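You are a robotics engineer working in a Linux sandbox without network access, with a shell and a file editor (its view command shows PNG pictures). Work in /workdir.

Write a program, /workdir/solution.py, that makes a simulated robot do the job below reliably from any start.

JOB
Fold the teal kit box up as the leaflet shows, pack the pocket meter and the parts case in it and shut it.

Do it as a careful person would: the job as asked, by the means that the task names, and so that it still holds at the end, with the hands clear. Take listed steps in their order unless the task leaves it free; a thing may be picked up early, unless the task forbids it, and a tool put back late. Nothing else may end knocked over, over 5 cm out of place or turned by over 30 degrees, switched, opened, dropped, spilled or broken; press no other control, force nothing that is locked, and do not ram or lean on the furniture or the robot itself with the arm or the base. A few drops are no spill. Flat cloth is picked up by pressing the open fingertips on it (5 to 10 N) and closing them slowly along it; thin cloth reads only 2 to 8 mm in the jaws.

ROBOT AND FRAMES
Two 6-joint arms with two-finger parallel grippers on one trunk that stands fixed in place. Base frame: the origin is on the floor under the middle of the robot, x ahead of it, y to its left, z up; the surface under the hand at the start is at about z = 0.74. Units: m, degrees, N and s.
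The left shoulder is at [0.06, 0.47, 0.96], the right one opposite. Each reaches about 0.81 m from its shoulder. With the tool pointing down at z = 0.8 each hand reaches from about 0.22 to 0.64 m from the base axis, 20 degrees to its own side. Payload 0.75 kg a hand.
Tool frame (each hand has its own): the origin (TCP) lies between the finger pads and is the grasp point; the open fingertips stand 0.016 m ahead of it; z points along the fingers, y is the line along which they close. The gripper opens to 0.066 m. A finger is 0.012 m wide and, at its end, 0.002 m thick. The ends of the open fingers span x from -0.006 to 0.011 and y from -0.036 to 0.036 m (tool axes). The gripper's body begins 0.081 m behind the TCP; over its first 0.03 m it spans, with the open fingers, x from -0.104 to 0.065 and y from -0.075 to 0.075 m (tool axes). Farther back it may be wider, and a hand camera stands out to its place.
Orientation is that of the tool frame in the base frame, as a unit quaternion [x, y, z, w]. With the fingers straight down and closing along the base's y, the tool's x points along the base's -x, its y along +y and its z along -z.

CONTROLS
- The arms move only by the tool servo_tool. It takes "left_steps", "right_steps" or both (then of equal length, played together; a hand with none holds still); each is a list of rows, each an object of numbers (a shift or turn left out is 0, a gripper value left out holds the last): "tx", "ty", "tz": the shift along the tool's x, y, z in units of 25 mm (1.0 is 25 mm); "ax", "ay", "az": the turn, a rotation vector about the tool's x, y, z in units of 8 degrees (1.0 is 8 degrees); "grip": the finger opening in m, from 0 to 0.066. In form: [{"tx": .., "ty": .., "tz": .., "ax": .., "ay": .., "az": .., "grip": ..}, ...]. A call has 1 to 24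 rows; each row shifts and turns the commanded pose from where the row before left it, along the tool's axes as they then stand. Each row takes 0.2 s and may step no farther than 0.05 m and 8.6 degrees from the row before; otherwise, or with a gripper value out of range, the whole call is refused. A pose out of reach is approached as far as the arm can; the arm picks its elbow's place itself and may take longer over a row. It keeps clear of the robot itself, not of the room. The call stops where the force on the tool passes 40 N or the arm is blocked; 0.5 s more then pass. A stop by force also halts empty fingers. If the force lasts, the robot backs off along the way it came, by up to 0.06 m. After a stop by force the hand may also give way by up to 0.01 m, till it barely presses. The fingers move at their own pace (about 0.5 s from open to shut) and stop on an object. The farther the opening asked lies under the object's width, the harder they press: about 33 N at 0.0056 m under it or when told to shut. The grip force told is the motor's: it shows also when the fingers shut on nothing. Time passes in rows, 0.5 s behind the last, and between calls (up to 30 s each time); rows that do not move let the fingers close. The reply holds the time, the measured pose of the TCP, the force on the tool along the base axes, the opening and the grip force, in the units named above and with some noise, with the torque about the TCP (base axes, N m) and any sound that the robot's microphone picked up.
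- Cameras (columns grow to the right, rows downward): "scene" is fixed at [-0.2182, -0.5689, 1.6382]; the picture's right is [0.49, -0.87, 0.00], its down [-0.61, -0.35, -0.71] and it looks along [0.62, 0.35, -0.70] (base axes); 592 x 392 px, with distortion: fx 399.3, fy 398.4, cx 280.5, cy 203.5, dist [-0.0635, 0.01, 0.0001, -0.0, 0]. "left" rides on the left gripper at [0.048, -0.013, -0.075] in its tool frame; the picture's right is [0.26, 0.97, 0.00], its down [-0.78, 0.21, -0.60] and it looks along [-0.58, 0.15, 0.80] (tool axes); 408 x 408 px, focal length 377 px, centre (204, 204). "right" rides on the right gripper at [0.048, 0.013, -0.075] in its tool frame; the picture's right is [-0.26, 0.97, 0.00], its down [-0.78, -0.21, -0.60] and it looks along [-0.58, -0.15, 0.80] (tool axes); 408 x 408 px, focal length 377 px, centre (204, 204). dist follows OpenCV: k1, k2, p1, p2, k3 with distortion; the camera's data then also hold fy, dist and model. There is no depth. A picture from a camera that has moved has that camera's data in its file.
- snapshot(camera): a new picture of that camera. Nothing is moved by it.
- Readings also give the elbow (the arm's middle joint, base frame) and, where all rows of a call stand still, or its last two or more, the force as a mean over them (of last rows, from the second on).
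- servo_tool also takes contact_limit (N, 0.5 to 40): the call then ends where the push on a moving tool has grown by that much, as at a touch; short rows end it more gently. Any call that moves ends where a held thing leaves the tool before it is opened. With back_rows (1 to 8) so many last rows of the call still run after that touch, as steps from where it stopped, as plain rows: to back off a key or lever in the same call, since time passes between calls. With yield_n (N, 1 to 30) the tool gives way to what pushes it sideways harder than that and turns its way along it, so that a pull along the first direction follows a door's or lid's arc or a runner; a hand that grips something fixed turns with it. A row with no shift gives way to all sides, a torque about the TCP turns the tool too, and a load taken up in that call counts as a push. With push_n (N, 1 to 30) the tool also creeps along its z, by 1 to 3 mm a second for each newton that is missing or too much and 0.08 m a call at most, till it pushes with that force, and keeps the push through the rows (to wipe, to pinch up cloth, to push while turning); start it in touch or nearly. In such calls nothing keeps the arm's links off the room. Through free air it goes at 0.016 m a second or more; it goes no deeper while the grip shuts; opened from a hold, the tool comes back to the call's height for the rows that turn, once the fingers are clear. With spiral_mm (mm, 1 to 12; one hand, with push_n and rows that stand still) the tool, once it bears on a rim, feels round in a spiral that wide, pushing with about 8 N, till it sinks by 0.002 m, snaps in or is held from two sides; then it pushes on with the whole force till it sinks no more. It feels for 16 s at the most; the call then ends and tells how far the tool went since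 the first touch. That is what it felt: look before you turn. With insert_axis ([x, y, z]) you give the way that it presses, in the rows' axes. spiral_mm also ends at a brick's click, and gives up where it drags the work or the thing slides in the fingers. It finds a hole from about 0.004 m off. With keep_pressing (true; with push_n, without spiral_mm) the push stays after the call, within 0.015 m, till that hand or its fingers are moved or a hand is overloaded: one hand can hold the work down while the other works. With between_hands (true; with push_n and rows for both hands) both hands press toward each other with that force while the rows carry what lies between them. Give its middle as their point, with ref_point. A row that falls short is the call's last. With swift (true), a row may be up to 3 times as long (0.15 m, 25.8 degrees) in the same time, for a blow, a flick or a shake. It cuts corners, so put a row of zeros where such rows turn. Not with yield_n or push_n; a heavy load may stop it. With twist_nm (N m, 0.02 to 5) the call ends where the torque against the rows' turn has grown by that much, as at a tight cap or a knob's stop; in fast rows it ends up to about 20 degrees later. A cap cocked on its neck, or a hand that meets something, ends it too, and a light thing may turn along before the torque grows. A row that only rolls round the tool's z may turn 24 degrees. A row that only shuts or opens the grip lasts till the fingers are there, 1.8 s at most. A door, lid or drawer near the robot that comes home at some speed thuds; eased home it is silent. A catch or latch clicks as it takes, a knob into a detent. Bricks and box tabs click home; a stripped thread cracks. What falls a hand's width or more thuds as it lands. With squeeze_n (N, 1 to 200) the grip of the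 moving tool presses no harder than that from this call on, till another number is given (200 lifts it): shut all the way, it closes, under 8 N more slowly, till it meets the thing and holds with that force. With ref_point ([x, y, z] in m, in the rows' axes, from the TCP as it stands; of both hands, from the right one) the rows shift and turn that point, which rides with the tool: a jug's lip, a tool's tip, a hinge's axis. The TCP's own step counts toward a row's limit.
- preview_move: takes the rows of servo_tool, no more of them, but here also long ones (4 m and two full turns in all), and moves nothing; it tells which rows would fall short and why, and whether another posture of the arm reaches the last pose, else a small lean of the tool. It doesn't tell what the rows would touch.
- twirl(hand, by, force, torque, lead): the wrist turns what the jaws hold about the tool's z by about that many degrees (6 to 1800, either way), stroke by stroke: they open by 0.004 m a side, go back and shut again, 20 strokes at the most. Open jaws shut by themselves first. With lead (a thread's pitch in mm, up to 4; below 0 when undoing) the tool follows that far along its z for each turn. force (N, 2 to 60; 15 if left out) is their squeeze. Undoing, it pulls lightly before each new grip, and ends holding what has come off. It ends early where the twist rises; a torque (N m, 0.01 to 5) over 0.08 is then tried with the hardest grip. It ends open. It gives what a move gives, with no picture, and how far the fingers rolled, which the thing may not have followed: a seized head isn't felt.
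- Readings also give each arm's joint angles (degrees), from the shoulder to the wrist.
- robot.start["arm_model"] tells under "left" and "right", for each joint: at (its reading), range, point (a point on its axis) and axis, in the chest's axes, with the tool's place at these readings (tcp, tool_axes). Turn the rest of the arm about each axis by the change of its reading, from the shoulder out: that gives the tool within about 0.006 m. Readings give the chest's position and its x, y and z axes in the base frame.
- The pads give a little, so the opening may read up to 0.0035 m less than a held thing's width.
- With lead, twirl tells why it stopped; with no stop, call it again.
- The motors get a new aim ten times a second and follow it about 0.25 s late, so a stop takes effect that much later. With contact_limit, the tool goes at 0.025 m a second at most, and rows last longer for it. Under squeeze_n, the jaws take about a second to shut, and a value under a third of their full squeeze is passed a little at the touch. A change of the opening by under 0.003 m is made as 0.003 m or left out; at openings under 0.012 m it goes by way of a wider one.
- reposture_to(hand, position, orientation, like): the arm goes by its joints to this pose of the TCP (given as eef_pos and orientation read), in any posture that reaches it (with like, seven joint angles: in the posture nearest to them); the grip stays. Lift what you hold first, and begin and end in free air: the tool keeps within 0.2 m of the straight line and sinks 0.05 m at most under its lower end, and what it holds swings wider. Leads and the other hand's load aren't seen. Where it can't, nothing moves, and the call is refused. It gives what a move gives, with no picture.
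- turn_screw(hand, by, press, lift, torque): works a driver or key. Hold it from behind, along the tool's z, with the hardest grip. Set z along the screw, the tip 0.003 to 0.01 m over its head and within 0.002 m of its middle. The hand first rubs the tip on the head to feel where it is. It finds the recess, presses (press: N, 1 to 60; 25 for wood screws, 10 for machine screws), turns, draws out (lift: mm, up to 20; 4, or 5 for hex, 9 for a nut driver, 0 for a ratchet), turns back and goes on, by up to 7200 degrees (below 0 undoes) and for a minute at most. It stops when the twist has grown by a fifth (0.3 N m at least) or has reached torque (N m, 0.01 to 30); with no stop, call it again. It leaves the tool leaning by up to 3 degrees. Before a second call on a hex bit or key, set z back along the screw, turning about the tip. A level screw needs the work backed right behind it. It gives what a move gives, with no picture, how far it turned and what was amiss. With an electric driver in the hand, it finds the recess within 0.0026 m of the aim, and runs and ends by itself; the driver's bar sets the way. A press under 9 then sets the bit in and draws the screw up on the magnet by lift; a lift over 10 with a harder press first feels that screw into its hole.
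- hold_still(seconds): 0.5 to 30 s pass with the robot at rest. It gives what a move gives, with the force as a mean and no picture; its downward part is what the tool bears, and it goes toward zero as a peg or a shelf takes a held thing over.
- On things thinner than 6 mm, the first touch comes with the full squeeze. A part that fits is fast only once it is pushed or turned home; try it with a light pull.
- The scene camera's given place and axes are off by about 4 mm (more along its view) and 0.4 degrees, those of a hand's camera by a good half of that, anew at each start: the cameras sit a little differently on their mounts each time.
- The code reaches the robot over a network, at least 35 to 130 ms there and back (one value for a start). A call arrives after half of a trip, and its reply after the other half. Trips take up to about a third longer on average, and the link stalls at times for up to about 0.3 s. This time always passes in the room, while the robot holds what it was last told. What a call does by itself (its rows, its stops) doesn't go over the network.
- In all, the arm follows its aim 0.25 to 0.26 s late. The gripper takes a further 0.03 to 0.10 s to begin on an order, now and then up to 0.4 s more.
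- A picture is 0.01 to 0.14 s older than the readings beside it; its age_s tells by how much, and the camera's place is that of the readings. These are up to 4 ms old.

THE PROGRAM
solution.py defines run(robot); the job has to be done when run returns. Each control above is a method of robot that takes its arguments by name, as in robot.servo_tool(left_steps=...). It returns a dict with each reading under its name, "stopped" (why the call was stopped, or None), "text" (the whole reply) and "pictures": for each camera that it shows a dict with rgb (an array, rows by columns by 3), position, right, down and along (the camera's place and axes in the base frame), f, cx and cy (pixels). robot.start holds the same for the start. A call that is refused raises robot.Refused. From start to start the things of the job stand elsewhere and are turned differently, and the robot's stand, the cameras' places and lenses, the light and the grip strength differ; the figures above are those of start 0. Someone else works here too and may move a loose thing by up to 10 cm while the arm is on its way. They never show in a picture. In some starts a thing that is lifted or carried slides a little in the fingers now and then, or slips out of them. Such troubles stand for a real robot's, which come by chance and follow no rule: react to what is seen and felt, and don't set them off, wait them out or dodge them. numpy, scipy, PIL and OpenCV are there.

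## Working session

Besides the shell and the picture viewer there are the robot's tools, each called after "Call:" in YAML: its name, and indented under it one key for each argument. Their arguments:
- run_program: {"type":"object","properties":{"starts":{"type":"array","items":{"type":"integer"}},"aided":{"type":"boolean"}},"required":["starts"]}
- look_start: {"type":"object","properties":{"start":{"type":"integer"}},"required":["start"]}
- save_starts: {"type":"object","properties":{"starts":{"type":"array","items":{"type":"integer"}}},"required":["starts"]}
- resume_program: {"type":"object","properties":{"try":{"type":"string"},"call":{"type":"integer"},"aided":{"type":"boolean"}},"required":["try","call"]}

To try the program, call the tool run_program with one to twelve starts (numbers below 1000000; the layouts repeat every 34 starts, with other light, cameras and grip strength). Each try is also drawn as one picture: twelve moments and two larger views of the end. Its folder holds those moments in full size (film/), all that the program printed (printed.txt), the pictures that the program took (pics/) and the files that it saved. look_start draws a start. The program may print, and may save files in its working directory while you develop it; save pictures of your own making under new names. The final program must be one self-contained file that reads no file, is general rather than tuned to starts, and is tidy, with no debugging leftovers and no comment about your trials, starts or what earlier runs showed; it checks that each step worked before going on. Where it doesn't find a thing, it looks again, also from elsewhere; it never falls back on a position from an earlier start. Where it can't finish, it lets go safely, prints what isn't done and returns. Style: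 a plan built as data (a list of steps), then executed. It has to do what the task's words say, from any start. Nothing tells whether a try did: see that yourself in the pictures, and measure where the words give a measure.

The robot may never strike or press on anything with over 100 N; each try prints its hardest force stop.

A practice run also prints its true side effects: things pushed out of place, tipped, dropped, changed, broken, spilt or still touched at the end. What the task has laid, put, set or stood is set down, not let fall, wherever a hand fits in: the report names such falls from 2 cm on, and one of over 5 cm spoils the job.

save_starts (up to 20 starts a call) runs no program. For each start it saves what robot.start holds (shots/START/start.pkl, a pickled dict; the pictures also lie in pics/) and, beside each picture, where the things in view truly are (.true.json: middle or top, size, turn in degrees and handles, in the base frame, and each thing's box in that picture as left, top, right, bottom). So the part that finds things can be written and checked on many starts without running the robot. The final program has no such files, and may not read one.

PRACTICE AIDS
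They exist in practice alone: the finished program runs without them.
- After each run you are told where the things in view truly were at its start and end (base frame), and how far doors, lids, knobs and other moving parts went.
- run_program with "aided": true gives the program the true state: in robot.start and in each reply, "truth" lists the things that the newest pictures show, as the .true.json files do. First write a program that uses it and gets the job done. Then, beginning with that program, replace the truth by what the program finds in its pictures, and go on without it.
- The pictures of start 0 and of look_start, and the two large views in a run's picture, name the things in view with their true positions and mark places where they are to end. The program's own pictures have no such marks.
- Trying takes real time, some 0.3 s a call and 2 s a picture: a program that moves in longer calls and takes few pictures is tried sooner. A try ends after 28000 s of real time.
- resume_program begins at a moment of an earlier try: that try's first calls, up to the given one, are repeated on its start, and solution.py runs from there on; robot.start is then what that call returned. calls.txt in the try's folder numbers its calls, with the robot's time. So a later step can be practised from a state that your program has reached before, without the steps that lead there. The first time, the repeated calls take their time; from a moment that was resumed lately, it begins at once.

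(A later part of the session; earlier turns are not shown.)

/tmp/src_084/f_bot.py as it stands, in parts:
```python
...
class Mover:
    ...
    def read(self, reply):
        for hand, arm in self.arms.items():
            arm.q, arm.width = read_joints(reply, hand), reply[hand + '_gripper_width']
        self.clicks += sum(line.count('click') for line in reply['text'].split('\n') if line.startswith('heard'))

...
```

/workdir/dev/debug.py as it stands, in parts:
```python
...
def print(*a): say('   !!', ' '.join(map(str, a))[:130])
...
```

```bash
cd /workdir && sed -n '/^18 #/,$p' runs/085_start1069/out.txt | cut -c1-210 | head -70
```

```text
18 #241 673s prise up the front
   look #245 0.95 pose [364 42] 0.2 err [-5.0 -2.3] -0.8 fs=88 ffe=89 fbe=90? ns=88 nfe=92 nbe=90
   look #252 0.92 pose [364 41] 0.3 err [-4.0 -2.7] -0.7 fs=89/88 ffe=89 fbe=90 ns=87 nfe=91 nbe=90
   act #252
   look #260 0.92 pose [365 40] -0.2 err [-4.5 -2.9] -0.2 fs=89/88 ffe=89 fbe=90 ns=87 nfe=91 nbe=90
   act #260
   look #268 0.92 pose [364 40] -0.3 err [-5.1 -1.8] -0.3 fw=9 wt=3 fs=89 ffe=89 fbe=90 ns=86 nfe=91 nbe=90
19 #268 732s roll the front over the ears
   act #268
   >> #277 stopped in row 5 (right hand): the force on the tool passed its limit at 40 N (the readings are from after the stop); the commanded pose is now the me
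   !! roll the front over the ears: the move was stopped: stopped in row 5 (right hand): the force on the tool passed its limit at 40 N 
   poor track #285 0.78
   poor track #286 0.78
   poor track #288 0.70
   poor track #289 0.67
   poor track #291 0.77
   poor track #292 0.77
   look #294 0.85 pose [359 52] -0.6 err [-4.5 -4.1] -0.6 fw=89 wt=81/79 iw=98/100 fs=90 ffe=89 fbe=90? ns=87/89 nfe=91? nbe=90/74
20 #294 827s lock the front
   act #294
   >> #297 heard: click, click
   look #300 0.79 pose [359 52] -0.7 err [-3.7 -3.9] -0.7 fw=90 wt=91/86 iw=90/93 fs=91/89 ffe=89 fbe=89? ns=88 nfe=91? nbe=90/74
21 #300 838s prise up the lid
   look #303 0.94 pose [361 53] -0.9 err [-2.4 -3.2] -0.9 fw=89 wt=91/86 iw=90/93 fs=91/89 ffe=89? fbe=89? ns=90 nfe=91/90 nbe=90?
   look #309 0.96 pose [360 53] -0.8 err [-2.9 -2.6] -0.8 fw=89 wt=91/86 iw=90/93 fs=91/89 ffe=89? fbe=89/75 ns=90 nfe=91/90 nbe=90/74
   act #309
   look #317 0.90 pose [360 53] -0.4 err [-3.1 -3.5] -0.4 fw=89 wt=91/86 iw=90/93 lid=2 fs=91/89 ffe=89? fbe=89/75 ns=90 nfe=91? nbe=90/74
   act #317
   look #325 0.89 pose [359 54] -0.3 err [-2.9 -3.7] -0.3 fw=89 wt=91/86 iw=90/93 lid=5 fs=90 ffe=89? fbe=88/75 ns=90/89 nfe=91? nbe=90/74
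22 #325 892s raise the lid
   look #327 0.89 pose [360 55] -0.3 err [-2.3 -3.1] -0.3 fw=89 wt=91/86 iw=90/93 lid=6 fs=90 ffe=89? fbe=88/75 ns=91/89 nfe=91? nbe=90/74
   act #327
   look #336 0.84 pose [358 54] -1.0 err [-3.9 -5.0] -1.0 fw=89 wt=91/86 iw=90/93 bw=10/5 lid=34/38 fs=91/89 ffe=89 fbe=86/80 ns=91/89 nwg=-4? nfe=91? nbe=89/80
23 #336 930s fold in the far wing
   act #336
   look #345 0.86 pose [357 54] -1.3 err [-3.8 -4.1] -0.3 fw=89 wt=91/86 iw=90/93 bw=5 lid=36 fl=-2/-5 fs=91/89 fwg=90/88 ffe=89? fbe=85/80 ns=90 nwg=3/0 nfe=91? nbe=88/80
24 #345 968s fold in the near wing
   act #345
   look #353 0.90 pose [356 54] -1.7 err [-4.5 -4.1] -0.7 fw=89 wt=91/86 iw=90/93 bw=1/3 lid=40/36 fl=-9 fs=91/89 fwg=89 ffe=89? fbe=83/80 ns=91/89 nwg=98? nfe=91/90 nbe=88/80
25 #353 1004s fold in the flap
   act #353
   look #361 0.94 pose [357 55] -2.1 err [-3.3 -1.9] -0.1 fw=89 wt=91/86 iw=90/93 bw=3 lid=19 fl=78/81 fs=90 fwg=90? ffe=89 fbe=81 ns=92/89 nwg=92/90 nfe=91? nbe=87/80
26 #361 1036s pack the pocket meter
   look #365 0.89 pose [355 55] -2.1 err [-4.6 -1.8] -0.1 fw=87/89 wt=91/86 iw=90/93 bw=3? lid=19 fl=78/81 fs=90 fwg=90/88 ffe=89 fbe=81 ns=90 nwg=92/90 nfe=91? nbe=86/80
   found pocket meter #367 [519 373] 0 err [-2.7 -3.0] 0 z 0.748 tilt 0
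   act #367
   look #382 0.92 pose [356 55] -2.2 err [-4.4 -3.2] -0.2 fw=86/89 wt=91/86 iw=90/93 bw=3? lid=19 fl=78/81 fs=90 fwg=91/88 ffe=89 fbe=81 ns=90 nwg=92/90 nfe=91? nbe=84/80
   found pocket meter #384 [354 84] 88 err [-3.9 -3.1] -0 z 0.751 tilt 0
27 #384 1073s pack the parts case
   look #386 0.94 pose [356 54] -2.2 err [-4.1 -3.7] -0.2 fw=86/89 wt=91/86 iw=90/93 bw=3? lid=19 fl=78/81 fs=90 fwg=91/88 ffe=89 fbe=81/80 ns=90 nwg=92/90 nfe=91? nbe=82/80
   found parts case #389 [500 -356] 1 err [-7.3 -3.4] 1 z 0.748 tilt 0
   act #389
   look #406 0.95 pose [356 54] -2.1 err [-4.0 -3.5] -0.1 fw=86/89 wt=91/86 iw=90/93 bw=4 lid=19 fl=78/81 fs=90 fwg=91/88 ffe=89? fbe=81 ns=90 nwg=92/90 nfe=91? nbe=81/80
   found parts case #408 [349 12] 87 err [-3.7 -4.8] -1 z 0.751 tilt 0
28 #408 1116s shut the lid
   look #411 0.86 pose [359 54] -2.3 err [-1.1 -3.6] -0.3 fw=87/89 wt=91/86 iw=90/93 bw=1/3 lid=20/18 fl=78/81 fs=92? fwg=91/88 ffe=89? fbe=81? ns=87/89 nwg=90 nfe=91? nbe=80
   act #411
   look #414 0.98 pose [356 53] -2.3 err [-4.1 -4.5] -0.3 fw=89 wt=91/86 iw=90/93 bw=1/3 lid=20/18 fl=78/81 fs=90 fwg=91/88 ffe=89? fbe=81 ns=89 nwg=90 nfe=91? nbe=82/80
   look #430 0.88 pose [359 53] -2.0 err [-1.0 -4.2] -0.0 fw=88 wt=91/86 iw=90/93 lid=21/17 fl=90/81 fs=92/89 fwg=91? ffe=89? fbe=80? ns=87/89 nwg=89/90 nfe=91? nbe=80
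   act #430
   look #433 0.98 pose [356 53] -2.2 err [-4.3 -4.4] -0.2 fw=89 wt=91/86 iw=90/93 lid=21/17 fl=90/81 fs=90 fwg=91/88 ffe=89? fbe=80 ns=89 nwg=89/90 nfe=91? nbe=82/80
   look #449 0.89 pose [359 53] -1.9 err [-1.2 -3.4] 0.1 fw=89 wt=92/86 iw=90/93 lid=21/17 fl=90/81 fs=92/89 fwg=90? ffe=89? fbe=80? ns=87/89 nwg=89/90 nfe=91? nbe=80
   act #449
   look #452 0.95 pose [356 52] -2.0 err [-4.4 -4.4] 0.0 fw=89 wt=92/86 iw=90/93 lid=21/17 fl=90/81 fs=90 fwg=90/88 ffe=89? fbe=80 ns=89 nwg=90 nfe=91? nbe=81
   look #468 0.88 pose [359 52] -1.9 err [-1.4 -3.3] 0.1 fw=89 wt=92/86 iw=90/93 lid=21/17 fl=90/81 fs=92/89 fwg=91? ffe=89? fbe=80? ns=87/89 nwg=89/90 nfe=91? nbe=80
   act #468
   look #471 0.98 pose [355 50] -2.0 err [-4.5 -4.8] 0.0 fw=89 wt=92/86 iw=90/93 lid=21/17 fl=90/81 fs=90 fwg=91/88 ffe=89? fbe=80 ns=89 nwg=89/90 nfe=91? nbe=81
   look #487 0.88 pose [359 50] -1.6 err [-0.2 -3.6] -0.6 fw=89 wt=92/86 iw=90/93 lid=21/17 fl=90/81 fs=92/89 fwg=90? ffe=89? fbe=80? ns=87/89 nwg=89/90 nfe=91? nbe=80
   act #487
   look #490 0.98 pose [356 50] -1.8 err [-3.4 -4.1] -0.8 fw=89 wt=92/86 iw=90/93 lid=21/17 fl=90/81 fs=90 fwg=90/88 ffe=89? fbe=80 ns=89 nwg=89/90 nfe=91? nbe=81/80
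```

```bash
cd /workdir && c(){ cut -c1-${1:-215} | sed 's/ fs=[0-9]* ffe=[0-9]*//; s/ q \[[^]]*\]//'; }; sed -n '/^19 #/,/^20 #/p' runs/085_start1069/verb.txt | c 260 | head -30; echo; sed -n '/^19 #/,/^20 #/p' runs/085_start1078/verb.txt | c 260 | head -18
```

```text
19 #268 732s roll the front over the ears
   act #268
#269 737s approach/fly l tip [-0.3 214.4 47.9] err [-0.3 -0.6 -0.6] F [2 -0 6] w0.0 | [0.369 0.042 0.   ] fw=10 wt=3 fbe=89 ns=87 nfe=91 nbe=90
#270 739s approach/move l tip [1.2 202.9 8.7] err [1.2 -2.1 0.2] F [-7 3 7] w0.0 | [0.369 0.042 0.   ] fw=10 wt=3 fbe=89 ns=87 nfe=91 nbe=90
#273 752s act/roll_front l tip [3.3 71.9 9.0] err [3.3 -3.6 6.5] F [5 -4 17] w26.6 | [0.37  0.041 0.   ] fw=90 wt=98 iw=59 fbe=89 ns=90 nfe=91 nbe=90
#273 752s act/roll_front r tip [0.6 -28.2 7.7] err [0.2 -0.4 3.4] F [1 -1 17] w0.0 | [0.37  0.041 0.   ] fw=90 wt=98 iw=59 fbe=89 ns=90 nfe=91 nbe=90
#274 754s roll_front/seat_front l tip [3.5 81.0 10.4] err [3.5 -2.0 7.4] F [-0 2 4] w8.0 | [0.37  0.041 0.   ] fw=90 wt=71 iw=110 fbe=89 ns=89 nfe=90 nbe=90
#274 754s roll_front/seat_front r tip [0.6 -28.2 7.7] err [0.2 -0.4 3.4] F [-1 -3 18] w0.0 | [0.37  0.041 0.   ] fw=90 wt=71 iw=110 fbe=89 ns=89 nfe=90 nbe=90
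#275 756s roll_front/seat_front l tip [3.4 81.1 9.9] err [3.4 -1.9 6.9] F [1 -3 3] w9.1 | [0.37  0.041 0.   ] fw=90 wt=76 iw=105 fbe=89 ns=89 nfe=90 nbe=90
#276 758s roll_front/seat_front l tip [1.5 82.5 13.7] err [1.5 -0.5 1.7] F [8 -10 -9] w20.3 | [0.37  0.041 0.   ] fw=90 wt=78 iw=101 fbe=89 ns=89 nfe=90 nbe=90
   >> #277 stopped in row 5 (right hand): the force on the tool passed its limit at 40 N (the readings are from after the stop); the commanded pose is now the me
#277 759s roll_front/seat_front l tip [-0.2 81.4 14.0] err [-0.2 -1.6 8.0] F [5 -5 2] w8.8 | [ 0.368  0.041 -1.   ] fw=90 wt=79 iw=101 fbe=89 ns=89 nfe=90 nbe=89
#278 760s roll_front/seat_front l tip [0.6 82.5 9.8] err [0.6 -0.5 3.8] F [2 -3 1] w20.6 | [ 0.368  0.042 -1.   ] fw=90 wt=79 iw=100 fbe=89 ns=89 nfe=90 nbe=89
   !! roll the front over the ears: the move was stopped: stopped in row 5 (right hand): the force on the tool passed its limit at 40 N 
#279 764s perform/withdraw l tip [0.2 83.9 109.7] err [-0.4 1.3 -0.3] F [0 0 -9] w35.3 | [ 0.368  0.042 -1.   ] fw=90 wt=79 iw=100 fbe=89 ns=89 nfe=90 nbe=89
#280 767s perform/withdraw r tip [-2.8 -46.3 106.4] err [-3.3 0.9 -3.6] F [-2 -1 -9] w15.0 | [0.363 0.056 0.   ] fw=90 wt=79 iw=100 fbe=75 ns=89 nfe=90 nbe=74
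#282 772s home/fly r tip [-31.1 -369.5 181.0] err [1.1 0.9 1.0] F [13 7 -2] w66.1 | [0.363 0.056 0.   ] fw=90 wt=79 iw=100 fbe=75 ns=89 nfe=90 nbe=74
#284 776s view/fly l tip [-91.9 178.8 156.3] err [0.7 -2.2 1.5] F [6 -12 -2] w66.1 | [0.363 0.056 0.   ] fw=90 wt=79 iw=100 ns=89 nfe=90 nbe=74
   poor track #285 0.78
   poor track #286 0.78
#287 792s view/fly l tip [-138.9 130.1 172.2] err [0.7 0.4 2.7] F [-4 12 -1] w66.1 | [0.363 0.056 0.   ] fw=90 wt=79 iw=100 ns=89 nfe=90 nbe=74
   poor track #288 0.70
   poor track #289 0.67
#290 810s view/fly l tip [-65.9 245.9 168.5] err [-0.6 -0.2 0.9] F [7 -10 -0] w66.1 | [0.363 0.056 0.   ] fw=90 wt=79 iw=100 ffe=90 ns=89 nfe=90
   poor track #291 0.77
   poor track #292 0.77
#293 827s view/fly l tip [-80.2 166.3 234.5] err [1.2 1.3 -0.0] F [-9 9 -5] w66.1 | [0.363 0.056 0.   ] fw=90 wt=79 iw=100 ns=89 nbe=74
   look #294 0.85 pose [359 52] -0.6 err [-4.5 -4.1] -0.6 fw=89 wt=81/79 iw=98/100 fbe=90? ns=87/89 nfe=91? nbe=90/74
20 #294 827s lock the front

19 #269 769s roll the front over the ears
   act #269
#270 775s approach/fly l tip [-1.4 213.3 49.6] err [-1.4 -1.7 1.1] F [3 -0 5] w0.0 | [ 0.382  0.037 -2.   ] fw=9 fbe=89 ns=90 nfe=90 nbe=90
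#271 776s approach/move l tip [0.6 206.2 8.8] err [0.6 1.2 0.3] F [-8 3 8] w0.0 | [ 0.382  0.037 -2.   ] fw=9 fbe=89 ns=90 nfe=90 nbe=90
   >> #272 stopped in row 7 (right hand): the force on the tool passed its limit at 40 N (the readings are from after the stop); the commanded pose is now the me
#272 778s act/roll_front l tip [6.2 183.9 17.8] err [6.2 108.4 15.3] F [-1 0 5] w12.2 | [ 0.383  0.032 -3.   ] fw=15 fbe=89 ns=90 nfe=90 nbe=90
#272 778s act/roll_front r tip [5.1 -30.1 8.2] err [4.0 -2.8 3.9] F [2 -0 -0] w0.0 | [ 0.383  0.032 -3.   ] fw=15 fbe=89 ns=90 nfe=90 nbe=90
   !! roll the front over the ears: the move was stopped: stopped in row 7 (right hand): the force on the tool passed its limit at 40 N 
#273 781s perform/withdraw l tip [4.7 205.8 104.0] err [-0.9 0.7 -6.0] F [0 1 -9] w26.9 | [ 0.382  0.029 -3.   ] fw=12 fbe=89 ns=90 nfe=90 nbe=90
#274 785s perform/withdraw r tip [-2.5 -53.4 103.9] err [-6.5 -3.6 -6.1] F [-1 0 -9] w15.0 | [ 0.379  0.029 -3.   ] fw=12 fbe=86 ns=87 nfe=90 nbe=85
#276 791s home/fly r tip [-32.2 -371.5 180.9] err [-2.5 -0.8 0.9] F [11 7 -3] w65.9 | [ 0.379  0.029 -3.   ] fw=12 ns=87 nfe=90
#278 794s view/fly l tip [-97.9 166.3 158.3] err [0.9 0.1 1.9] F [11 -6 -3] w65.9 | [ 0.379  0.029 -3.   ] fw=12 ns=87 nfe=90 nbe=85
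   look #279 0.96 pose [368 32] -2.8 err [-10.7 3.0] 0.2 fw=9/12 wt=7/1 fs=87/83 ffe=90 fbe=91? ns=86 nfe=90 nbe=90/85
#280 798s home/fly l tip [-53.6 296.2 180.4] err [-0.7 0.4 0.4] F [1 0 -9] w65.9 | [ 0.379  0.029 -3.   ] fw=12 ffe=90 nfe=90
#282 805s press_on/fly r tip [-1.6 -30.3 78.0] err [-1.8 -1.2 1.8] F [-7 -11 6] w0.0 | [ 0.379  0.029 -3.   ] fw=12 fbe=86 ns=87 nfe=90 nbe=85
#283 807s press_on/move r tip [-0.9 -29.1 14.4] err [-1.1 0.1 0.2] F [-7 -9 8] w0.0 | [ 0.379  0.029 -3.   ] fw=12 fbe=86 ns=87 nfe=90 nbe=85
#284 809s pin/press_on r tip [-0.4 -28.8 7.1] err [-0.6 0.4 2.9] F [-3 -3 21] w0.0 | [ 0.379  0.029 -3.   ] fw=12 fbe=86 ns=87 nfe=90 nbe=85
#285 811s view/fly l tip [-100.6 167.9 153.7] err [-1.6 -2.3 -1.1] F [-9 7 1] w65.9 | [ 0.379  0.029 -3.   ] fw=12 fbe=86 ns=87 nfe=90 nbe=85
```

```bash
cd /workdir && grep -H "passed its limit" runs/0[5-8]*/out.txt | grep '!!' | sed 's/runs.//; s/.out.txt: *!!//; s/the move was stopped: stopped in//; s/: the force.*//' | tail -30; grep -h "roll_front r tip" runs/08[2-5]*/verb.txt | cut -c1-140 | awk 'NR%5==0' | sed 's/^#[0-9]* [0-9]*s act.//'; sed -n '/^21 #/,/^22 #/p' runs/085_start1080/verb.txt | grep " r tip\|>>\|look" | cut -c1-170 | head -14
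```

```text
068_start40 shut the lid:  row 24 (right hand)
068_start40 shut the lid:  row 22 (right hand)
068_start40 shut the lid:  row 22 (right hand)
068_start41 shut the lid:  row 4 (right hand)
068_start41 shut the lid:  row 22 (right hand)
068_start45 shut the lid:  row 5 (right hand)
068_start46 shut the lid:  row 18 (right hand)
068_start51 shut the lid:  row 5 (right hand)
071_start36 shut the lid:  row 7 (right hand)
071_start36 shut the lid:  row 19 (right hand)
080_start22 shut the lid:  row 2 (right hand)
080_start22 shut the lid:  row 2 (right hand)
080_start22 shut the lid:  row 2 (right hand)
080_start22 shut the lid:  row 2 (right hand)
080_start22 shut the lid:  row 2 (right hand)
081_start35 trials far:  row 7 (left hand)
081_start40 trials far:  row 4 (right hand)
081_start79 trials far:  row 1 (left hand)
083_start1030 raise the lid:  row 6 (right hand)
083_start1030 raise the lid:  row 6 (right hand)
083_start1030 raise the lid:  row 6 (right hand)
083_start1030 raise the lid:  row 6 (right hand)
083_start1038 shut the lid:  row 6 (right hand)
083_start1038 shut the lid:  row 4 (right hand)
083_start1038 shut the lid:  row 6 (right hand)
083_start1038 shut the lid:  row 4 (right hand)
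083_start1038 shut the lid:  row 4 (right hand)
085_start1069 roll the front over the ears:  row 5 (right hand)
085_start1078 roll the front over the ears:  row 7 (right hand)
085_start1080 prise up the lid:  row 7 (right hand)
roll_front r tip [1.5 -28.5 7.3] err [1.1 -1.9 3.1] F [2 0 16] w0.0 q [47 43 97 72 27 75] | [ 0.369  0.022 -1.   ] fw=90 wt=98
roll_front r tip [3.3 -30.0 6.1] err [2.5 -2.3 1.9] F [3 5 13] w0.0 q [46 43 97 71 27 72] | [ 0.373  0.016 -1.   ] fw=90 wt=97
roll_front r tip [1.4 -29.1 7.5] err [0.7 -2.0 3.3] F [0 -3 18] w0.0 q [49 43 97 71 23 75] | [0.37  0.027 0.   ] fw=90 wt=97 i
roll_front r tip [1.7 -31.1 7.2] err [1.5 -2.3 3.0] F [7 6 16] w0.0 q [48 43 97 71 25 74] | [0.366 0.023 1.   ] fw=90 wt=98 iw
roll_front r tip [0.7 -31.0 6.5] err [0.4 -3.5 2.3] F [1 -3 17] w0.0 q [48 44 95 69 26 78] | [ 0.364  0.032 -1.   ] fw=90 wt=9
roll_front r tip [3.1 -30.3 6.7] err [2.2 -3.3 2.5] F [-1 -4 16] w0.0 q [49 45 93 65 25 81] | [ 0.376  0.036 -1.   ] fw=90 wt=
roll_front r tip [0.9 -30.8 5.8] err [0.1 -2.8 1.6] F [2 -1 18] w0.0 q [47 44 94 71 25 77] | [ 0.376  0.03  -1.   ] fw=89 wt=9
#316 873s lock_front/roll_front r tip [-0.9 -30.8 5.5] err [-1.1 -1.6 1.3] F [3 6 13] w0.0 q [48 44 94 70 26 79] | [ 0.371  0.036 -2.   ] fw
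roll_front r tip [2.9 -30.7 6.8] err [1.7 -2.9 2.5] F [-1 -4 16] w0.0 q [48 45 93 67 25 79] | [ 0.376  0.035 -1.   ] fw=89 wt=
roll_front r tip [2.3 -32.0 6.6] err [1.8 -4.8 2.4] F [5 8 13] w0.0 q [46 45 93 67 30 79] | [ 0.372  0.03  -1.   ] fw=90 wt=98
#288 777s view/fly r tip [-9.4 -378.8 208.3] err [1.5 -0.2 -0.7] F [-14 1 0] w65.9 q [-2 18 103 40 97 -14] | [ 0.373  0.038 -1.   ] fw=89 wt=89 iw=90 fs=89 ffe=90 fbe=90 
   look #289 0.95 pose [370 36] -1.0 err [-3.0 -2.2] 0.0 fw=89 wt=92/89 iw=90 fs=90 ffe=90 fbe=91? ns=91/89 nfe=91 nbe=92?
#290 780s home/fly r tip [-34.4 -367.4 179.7] err [-0.5 -1.0 -0.3] F [12 4 0] w65.9 q [26 -11 128 4 52 -16] | [ 0.373  0.038 -1.   ] fw=89 wt=89 iw=90 ffe=90 ns=89 nfe=90
#294 792s view/fly r tip [-9.8 -377.0 210.6] err [-0.5 -1.2 -0.5] F [-13 3 0] w65.9 q [-6 17 110 49 94 -2] | [ 0.373  0.038 -1.   ] fw=89 wt=89 iw=90 fs=89 ffe=90 fbe=90 
   look #295 0.96 pose [370 36] -1.0 err [-2.7 -2.1] 0.0 fw=89 wt=92/89 iw=90 fs=90 ffe=90 fbe=91/90 ns=91/89 nfe=91 nbe=92/90
#296 796s approach/fly r tip [-2.2 -322.1 42.2] err [-2.2 -0.7 -1.8] F [4 1 5] w50.0 q [26 18 122 14 35 16] | [ 0.373  0.038 -1.   ] fw=89 wt=89 iw=90 fs=89 ffe=90 fbe=90
#297 797s approach/move r tip [-2.6 -322.1 8.6] err [-2.6 -0.7 -0.3] F [4 2 6] w50.0 q [26 23 123 17 28 13] | [ 0.373  0.038 -1.   ] fw=89 wt=89 iw=90 fs=89 ffe=90 fbe=90
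#298 798s prise_lid/prise r tip [-4.0 -323.2 4.0] err [-4.0 -1.8 3.1] F [-17 -10 24] w50.4 q [26 24 123 17 28 13] | [ 0.373  0.038 -1.   ] fw=89 wt=89 iw=90 fs=89 ffe=90 
   >> #299 stopped in row 7 (right hand): the force on the tool passed its limit at 40 N (the readings are from after the stop); the commanded pose is now the me
#299 800s prise_lid/prise r tip [-3.3 -319.6 4.4] err [-3.3 -7.2 0.8] F [1 2 0] w50.0 q [27 24 122 16 29 16] | [ 0.373  0.038 -1.   ] fw=89 wt=89 iw=90 fs=89 ffe=90 fbe=9
#300 804s perform/withdraw r tip [-3.6 -327.5 108.0] err [-0.6 -3.6 -2.0] F [-1 -1 -10] w65.1 q [26 9 119 10 47 22] | [ 0.373  0.038 -1.   ] fw=89 wt=89 iw=90 fs=89 ffe=9
#305 815s view/fly r tip [-9.0 -375.1 210.2] err [0.2 0.7 -0.9] F [-13 2 0] w65.1 q [-6 17 110 49 94 -1] | [ 0.373  0.039 -1.   ] fw=89 wt=89 iw=90 fs=89 ffe=90 ns=89 nfe
   look #306 0.93 pose [369 37] -0.9 err [-3.8 -2.4] 0.1 fw=89 wt=92/89 iw=90 fs=90 ffe=90 fbe=91? ns=91/89 nfe=91 nbe=91?
#307 820s home/fly r tip [-34.0 -367.6 179.7] err [-0.8 -0.5 -0.3] F [13 6 1] w65.1 q [26 -11 127 3 52 -16] | [ 0.373  0.039 -1.   ] fw=89 wt=89 iw=90 ffe=90 ns=89 nfe=90
```

```bash
cd /workdir && cat > dev/an15.py <<'E'
import glob,re,sys,numpy as np
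def vec(l,k): return np.array(re.search(k+r' \[([^\]]*)\]',l).group(1).split(),float)
for f in sorted(sum((glob.glob(f'/workdir/runs/{p}_start*/verb.txt') for p in sys.argv[1:]),[])):
    T=open(f).read()
    if '\n19 #' not in T: continue
    T=T[T.index('\n19 #'):]; T=T[:T.index('\n21 #')] if '\n21 #' in T else T
    o=[]; first=True
    for l in T.split('\n'):
        if 'heard' in l: o.append('C'*l.count('click')); 
        m=re.search(r'(roll_front|seat_front|lock_front) l tip',l)
        if m:
            g=lambda k:(re.findall(r' %s=(\S+)'%k,l) or ['0'])[0]; t=vec(l,'tip')
            if m.group(1)=='roll_front': o.append('R(%.0f,%.1f) ns%s fs%s'%(t[1],t[2],g('ns'),g('fs')))
            elif m.group(1)=='lock_front': o.append('L%s'%g('wt'))
            else: o.append('%s/%s'%(g('wt'),re.search(r' w(\d+)',l).group(1)))
    print(f.split('/')[-2].replace('_start',':'),' '.join(o)[:150])
E
python3 dev/an15.py 082 083 084 085
```

```text
082:1 R(73,8.2) ns90 fs90 71/8 71/8 76/20 CC 81/8 80/19 80/30 L86
082:11 R(72,7.1) ns90 fs90 70/8 78/9 79/20 CC 81/8 80/19 80/29 L90
082:13 R(73,2.4) ns90 fs90 71/8 72/9 76/20 CC 81/8 81/19 81/29 L89
082:15 R(72,8.5) ns90 fs90 71/8 71/8 70/20 CC 81/9 81/20 81/30 L88
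082:17 R(73,6.3) ns90 fs90 71/8 71/8 70/20 CC 80/8 80/19 80/29 L88
082:22 R(72,9.6) ns90 fs90 71/8 74/9 77/20 CC 81/9 81/20 81/30 L90
082:25 R(72,7.7) ns90 fs90 71/8 79/9 CC 80/20 81/9 81/20 81/30 L90
082:28 R(73,4.9) ns90 fs90 70/8 70/8 70/20 CC 80/9 80/20 80/30 L90
082:3 R(70,7.8) ns90 fs90 71/8 80/9 CC 81/20 82/8 82/20 82/30 L89
082:5 R(71,6.1) ns90 fs90 71/8 76/9 78/20 CC 81/9 81/20 81/30 L91
082:7 R(72,3.6) ns90 fs90 71/8 71/8 70/20 CC 81/9 80/20 80/30 L91
082:9 R(71,6.9) ns90 fs90 71/8 75/9 79/20 CC 80/8 80/19 80/29 L90
083:1020 R(73,9.5) ns90 fs90 71/8 78/9 79/20 CC 81/8 81/19 81/29 L89
083:1022 R(71,7.0) ns90 fs90 70/8 71/8 70/20 78/9 78/19 79/8 79/9 79/20 CC 81/9 81/20 81/30 L90
083:1024 R(73,8.0) ns90 fs90 72/8 79/9 79/20 CC 80/8 80/19 80/29 L89
083:1026 R(74,3.5) ns90 fs90 70/8 70/8 70/20 CC 80/9 80/20 80/30 L89
083:1028 R(70,10.2) ns90 fs90 71/8 71/8 70/20 70/10 70/20 70/8 71/9 77/20 80/9 79/20 80/8 80/9 79/20 CC 80/8 80/20 80/30 L88
083:1030 R(71,4.4) ns90 fs90 71/8 72/8 70/19 CC 80/8 80/19 80/29 L88
083:1032 R(73,4.7) ns90 fs90 72/8 72/9 70/20 70/10 69/20 75/8 75/8 75/20 CC 80/9 80/20 80/30 L89
083:1034 R(71,8.0) ns90 fs90 80/18 71/8 73/8 79/20 CC 80/9 80/20 80/30 L89
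083:1036 R(74,6.4) ns90 fs90 71/8 71/8 70/19 CC 81/9 80/20 80/30 L89
083:1038 R(73,3.6) ns90 fs90 70/8 71/9 70/20 CC 81/9 80/19 80/30 L88
083:1039 R(73,7.5) ns90 fs90 75/8 78/9 79/20 CC 82/9 82/19 82/30 L89
083:1040 R(71,8.8) ns90 fs90 81/18 71/8 79/9 80/20 CC 81/8 81/20 81/29 L90
084:1021 R(73,8.3) ns90 fs90 71/8 78/9 78/20 CC 82/9 82/20 82/30 L89
084:1023 R(72,9.1) ns90 fs90 80/17 70/8 70/8 70/20 80/8 80/19 CC 80/8 80/9 80/20 80/8 80/20 80/29 L89
084:1025 R(69,11.0) ns91 fs90 72/13 71/8 71/8 70/20 72/8 75/19 77/8 77/9 79/20 CC 80/9 80/20 80/30 L90
084:1027 R(72,9.5) ns90 fs90 71/8 78/9 79/20 CC 81/9 81/20 81/30 L90
084:1029 R(73,9.7) ns91 fs90 71/8 71/8 70/20 79/9 79/20 79/8 79/8 79/20 CC 80/8 80/19 80/29 L87
084:1030 R(72,7.0) ns90 fs90 70/8 77/9 78/20 CC 82/9 81/19 81/30 L88
084:1031 R(71,8.9) ns90 fs90 71/8 76/9 78/20 CC 80/8 80/19 80/29 L89
084:1032 R(72,8.9) ns90 fs90 71/8 71/8 70/20 CC 82/9 81/20 81/30 L88
084:1033 R(71,7.7) ns90 fs90 71/8 79/9 80/20 CC 81/9 81/20 81/29 L90
084:1038 R(70,8.5) ns90 fs90 71/8 71/8 80/20 CC 80/8 80/19 80/29 L91
084:1039 R(70,3.1) ns90 fs90 71/8 71/8 70/20 CC 81/9 80/19 80/30 L89
084:1042 R(75,3.3) ns90 fs90 71/8 72/8 70/19 74/9 75/20 76/8 76/9 76/20 CC 81/9 80/20 80/30 L89
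085:1069 R(72,9.0) ns90 fs90 71/8 76/9 78/20 79/8 79/20 CC L86
085:1071 R(74,3.4) ns90 fs90 70/10 70/10 70/20 70/10 70/20 71/9 71/8 70/19 70/9 70/19 71/9 71/9 70/19 70/9 70/19 70/30 L50 R(72,2.0) ns88 fs88 49/24 47/24 47/2
085:1073 R(72,9.4) ns90 fs90 83/19 71/8 72/9 70/20 CC 81/9 80/20 80/30 L89
085:1075 R(74,8.9) ns90 fs90 71/8 71/8 70/20 CC 80/8 80/19 80/29 L87
085:1077 R(73,3.5) ns90 fs90 70/8 70/8 70/20 79/9 79/20 79/8 79/9 79/20 CC 82/9 81/20 81/30 L90
085:1078 R(184,17.8) ns90 fs87 R(72,8.6) ns90 fs90 71/8 76/9 78/20 CC 81/9 81/19 81/30 L90
085:1079 R(71,7.3) ns90 fs90 76/16 71/8 73/9 77/20 CC 80/8 80/19 80/29 L89
085:1080 R(72,7.4) ns90 fs90 71/8 77/9 78/20 80/8 CC 80/19 80/30 L88
085:1081 R(70,3.0) ns90 fs90 71/8 74/9 78/20 CC 80/8 80/20 80/29 L90
085:1083 R(71,8.2) ns90 fs90 71/8 CC 80/9 80/20 80/9 80/20 80/30 L90
085:1084 R(71,7.3) ns90 fs90 73/8 73/8 77/20 CC 81/9 81/20 81/30 L89
085:1085 R(72,9.4) ns90 fs91 71/8 75/9 78/20 79/8 79/20 CC 80/8 80/8 80/20 81/9 81/20 81/30 L88
```

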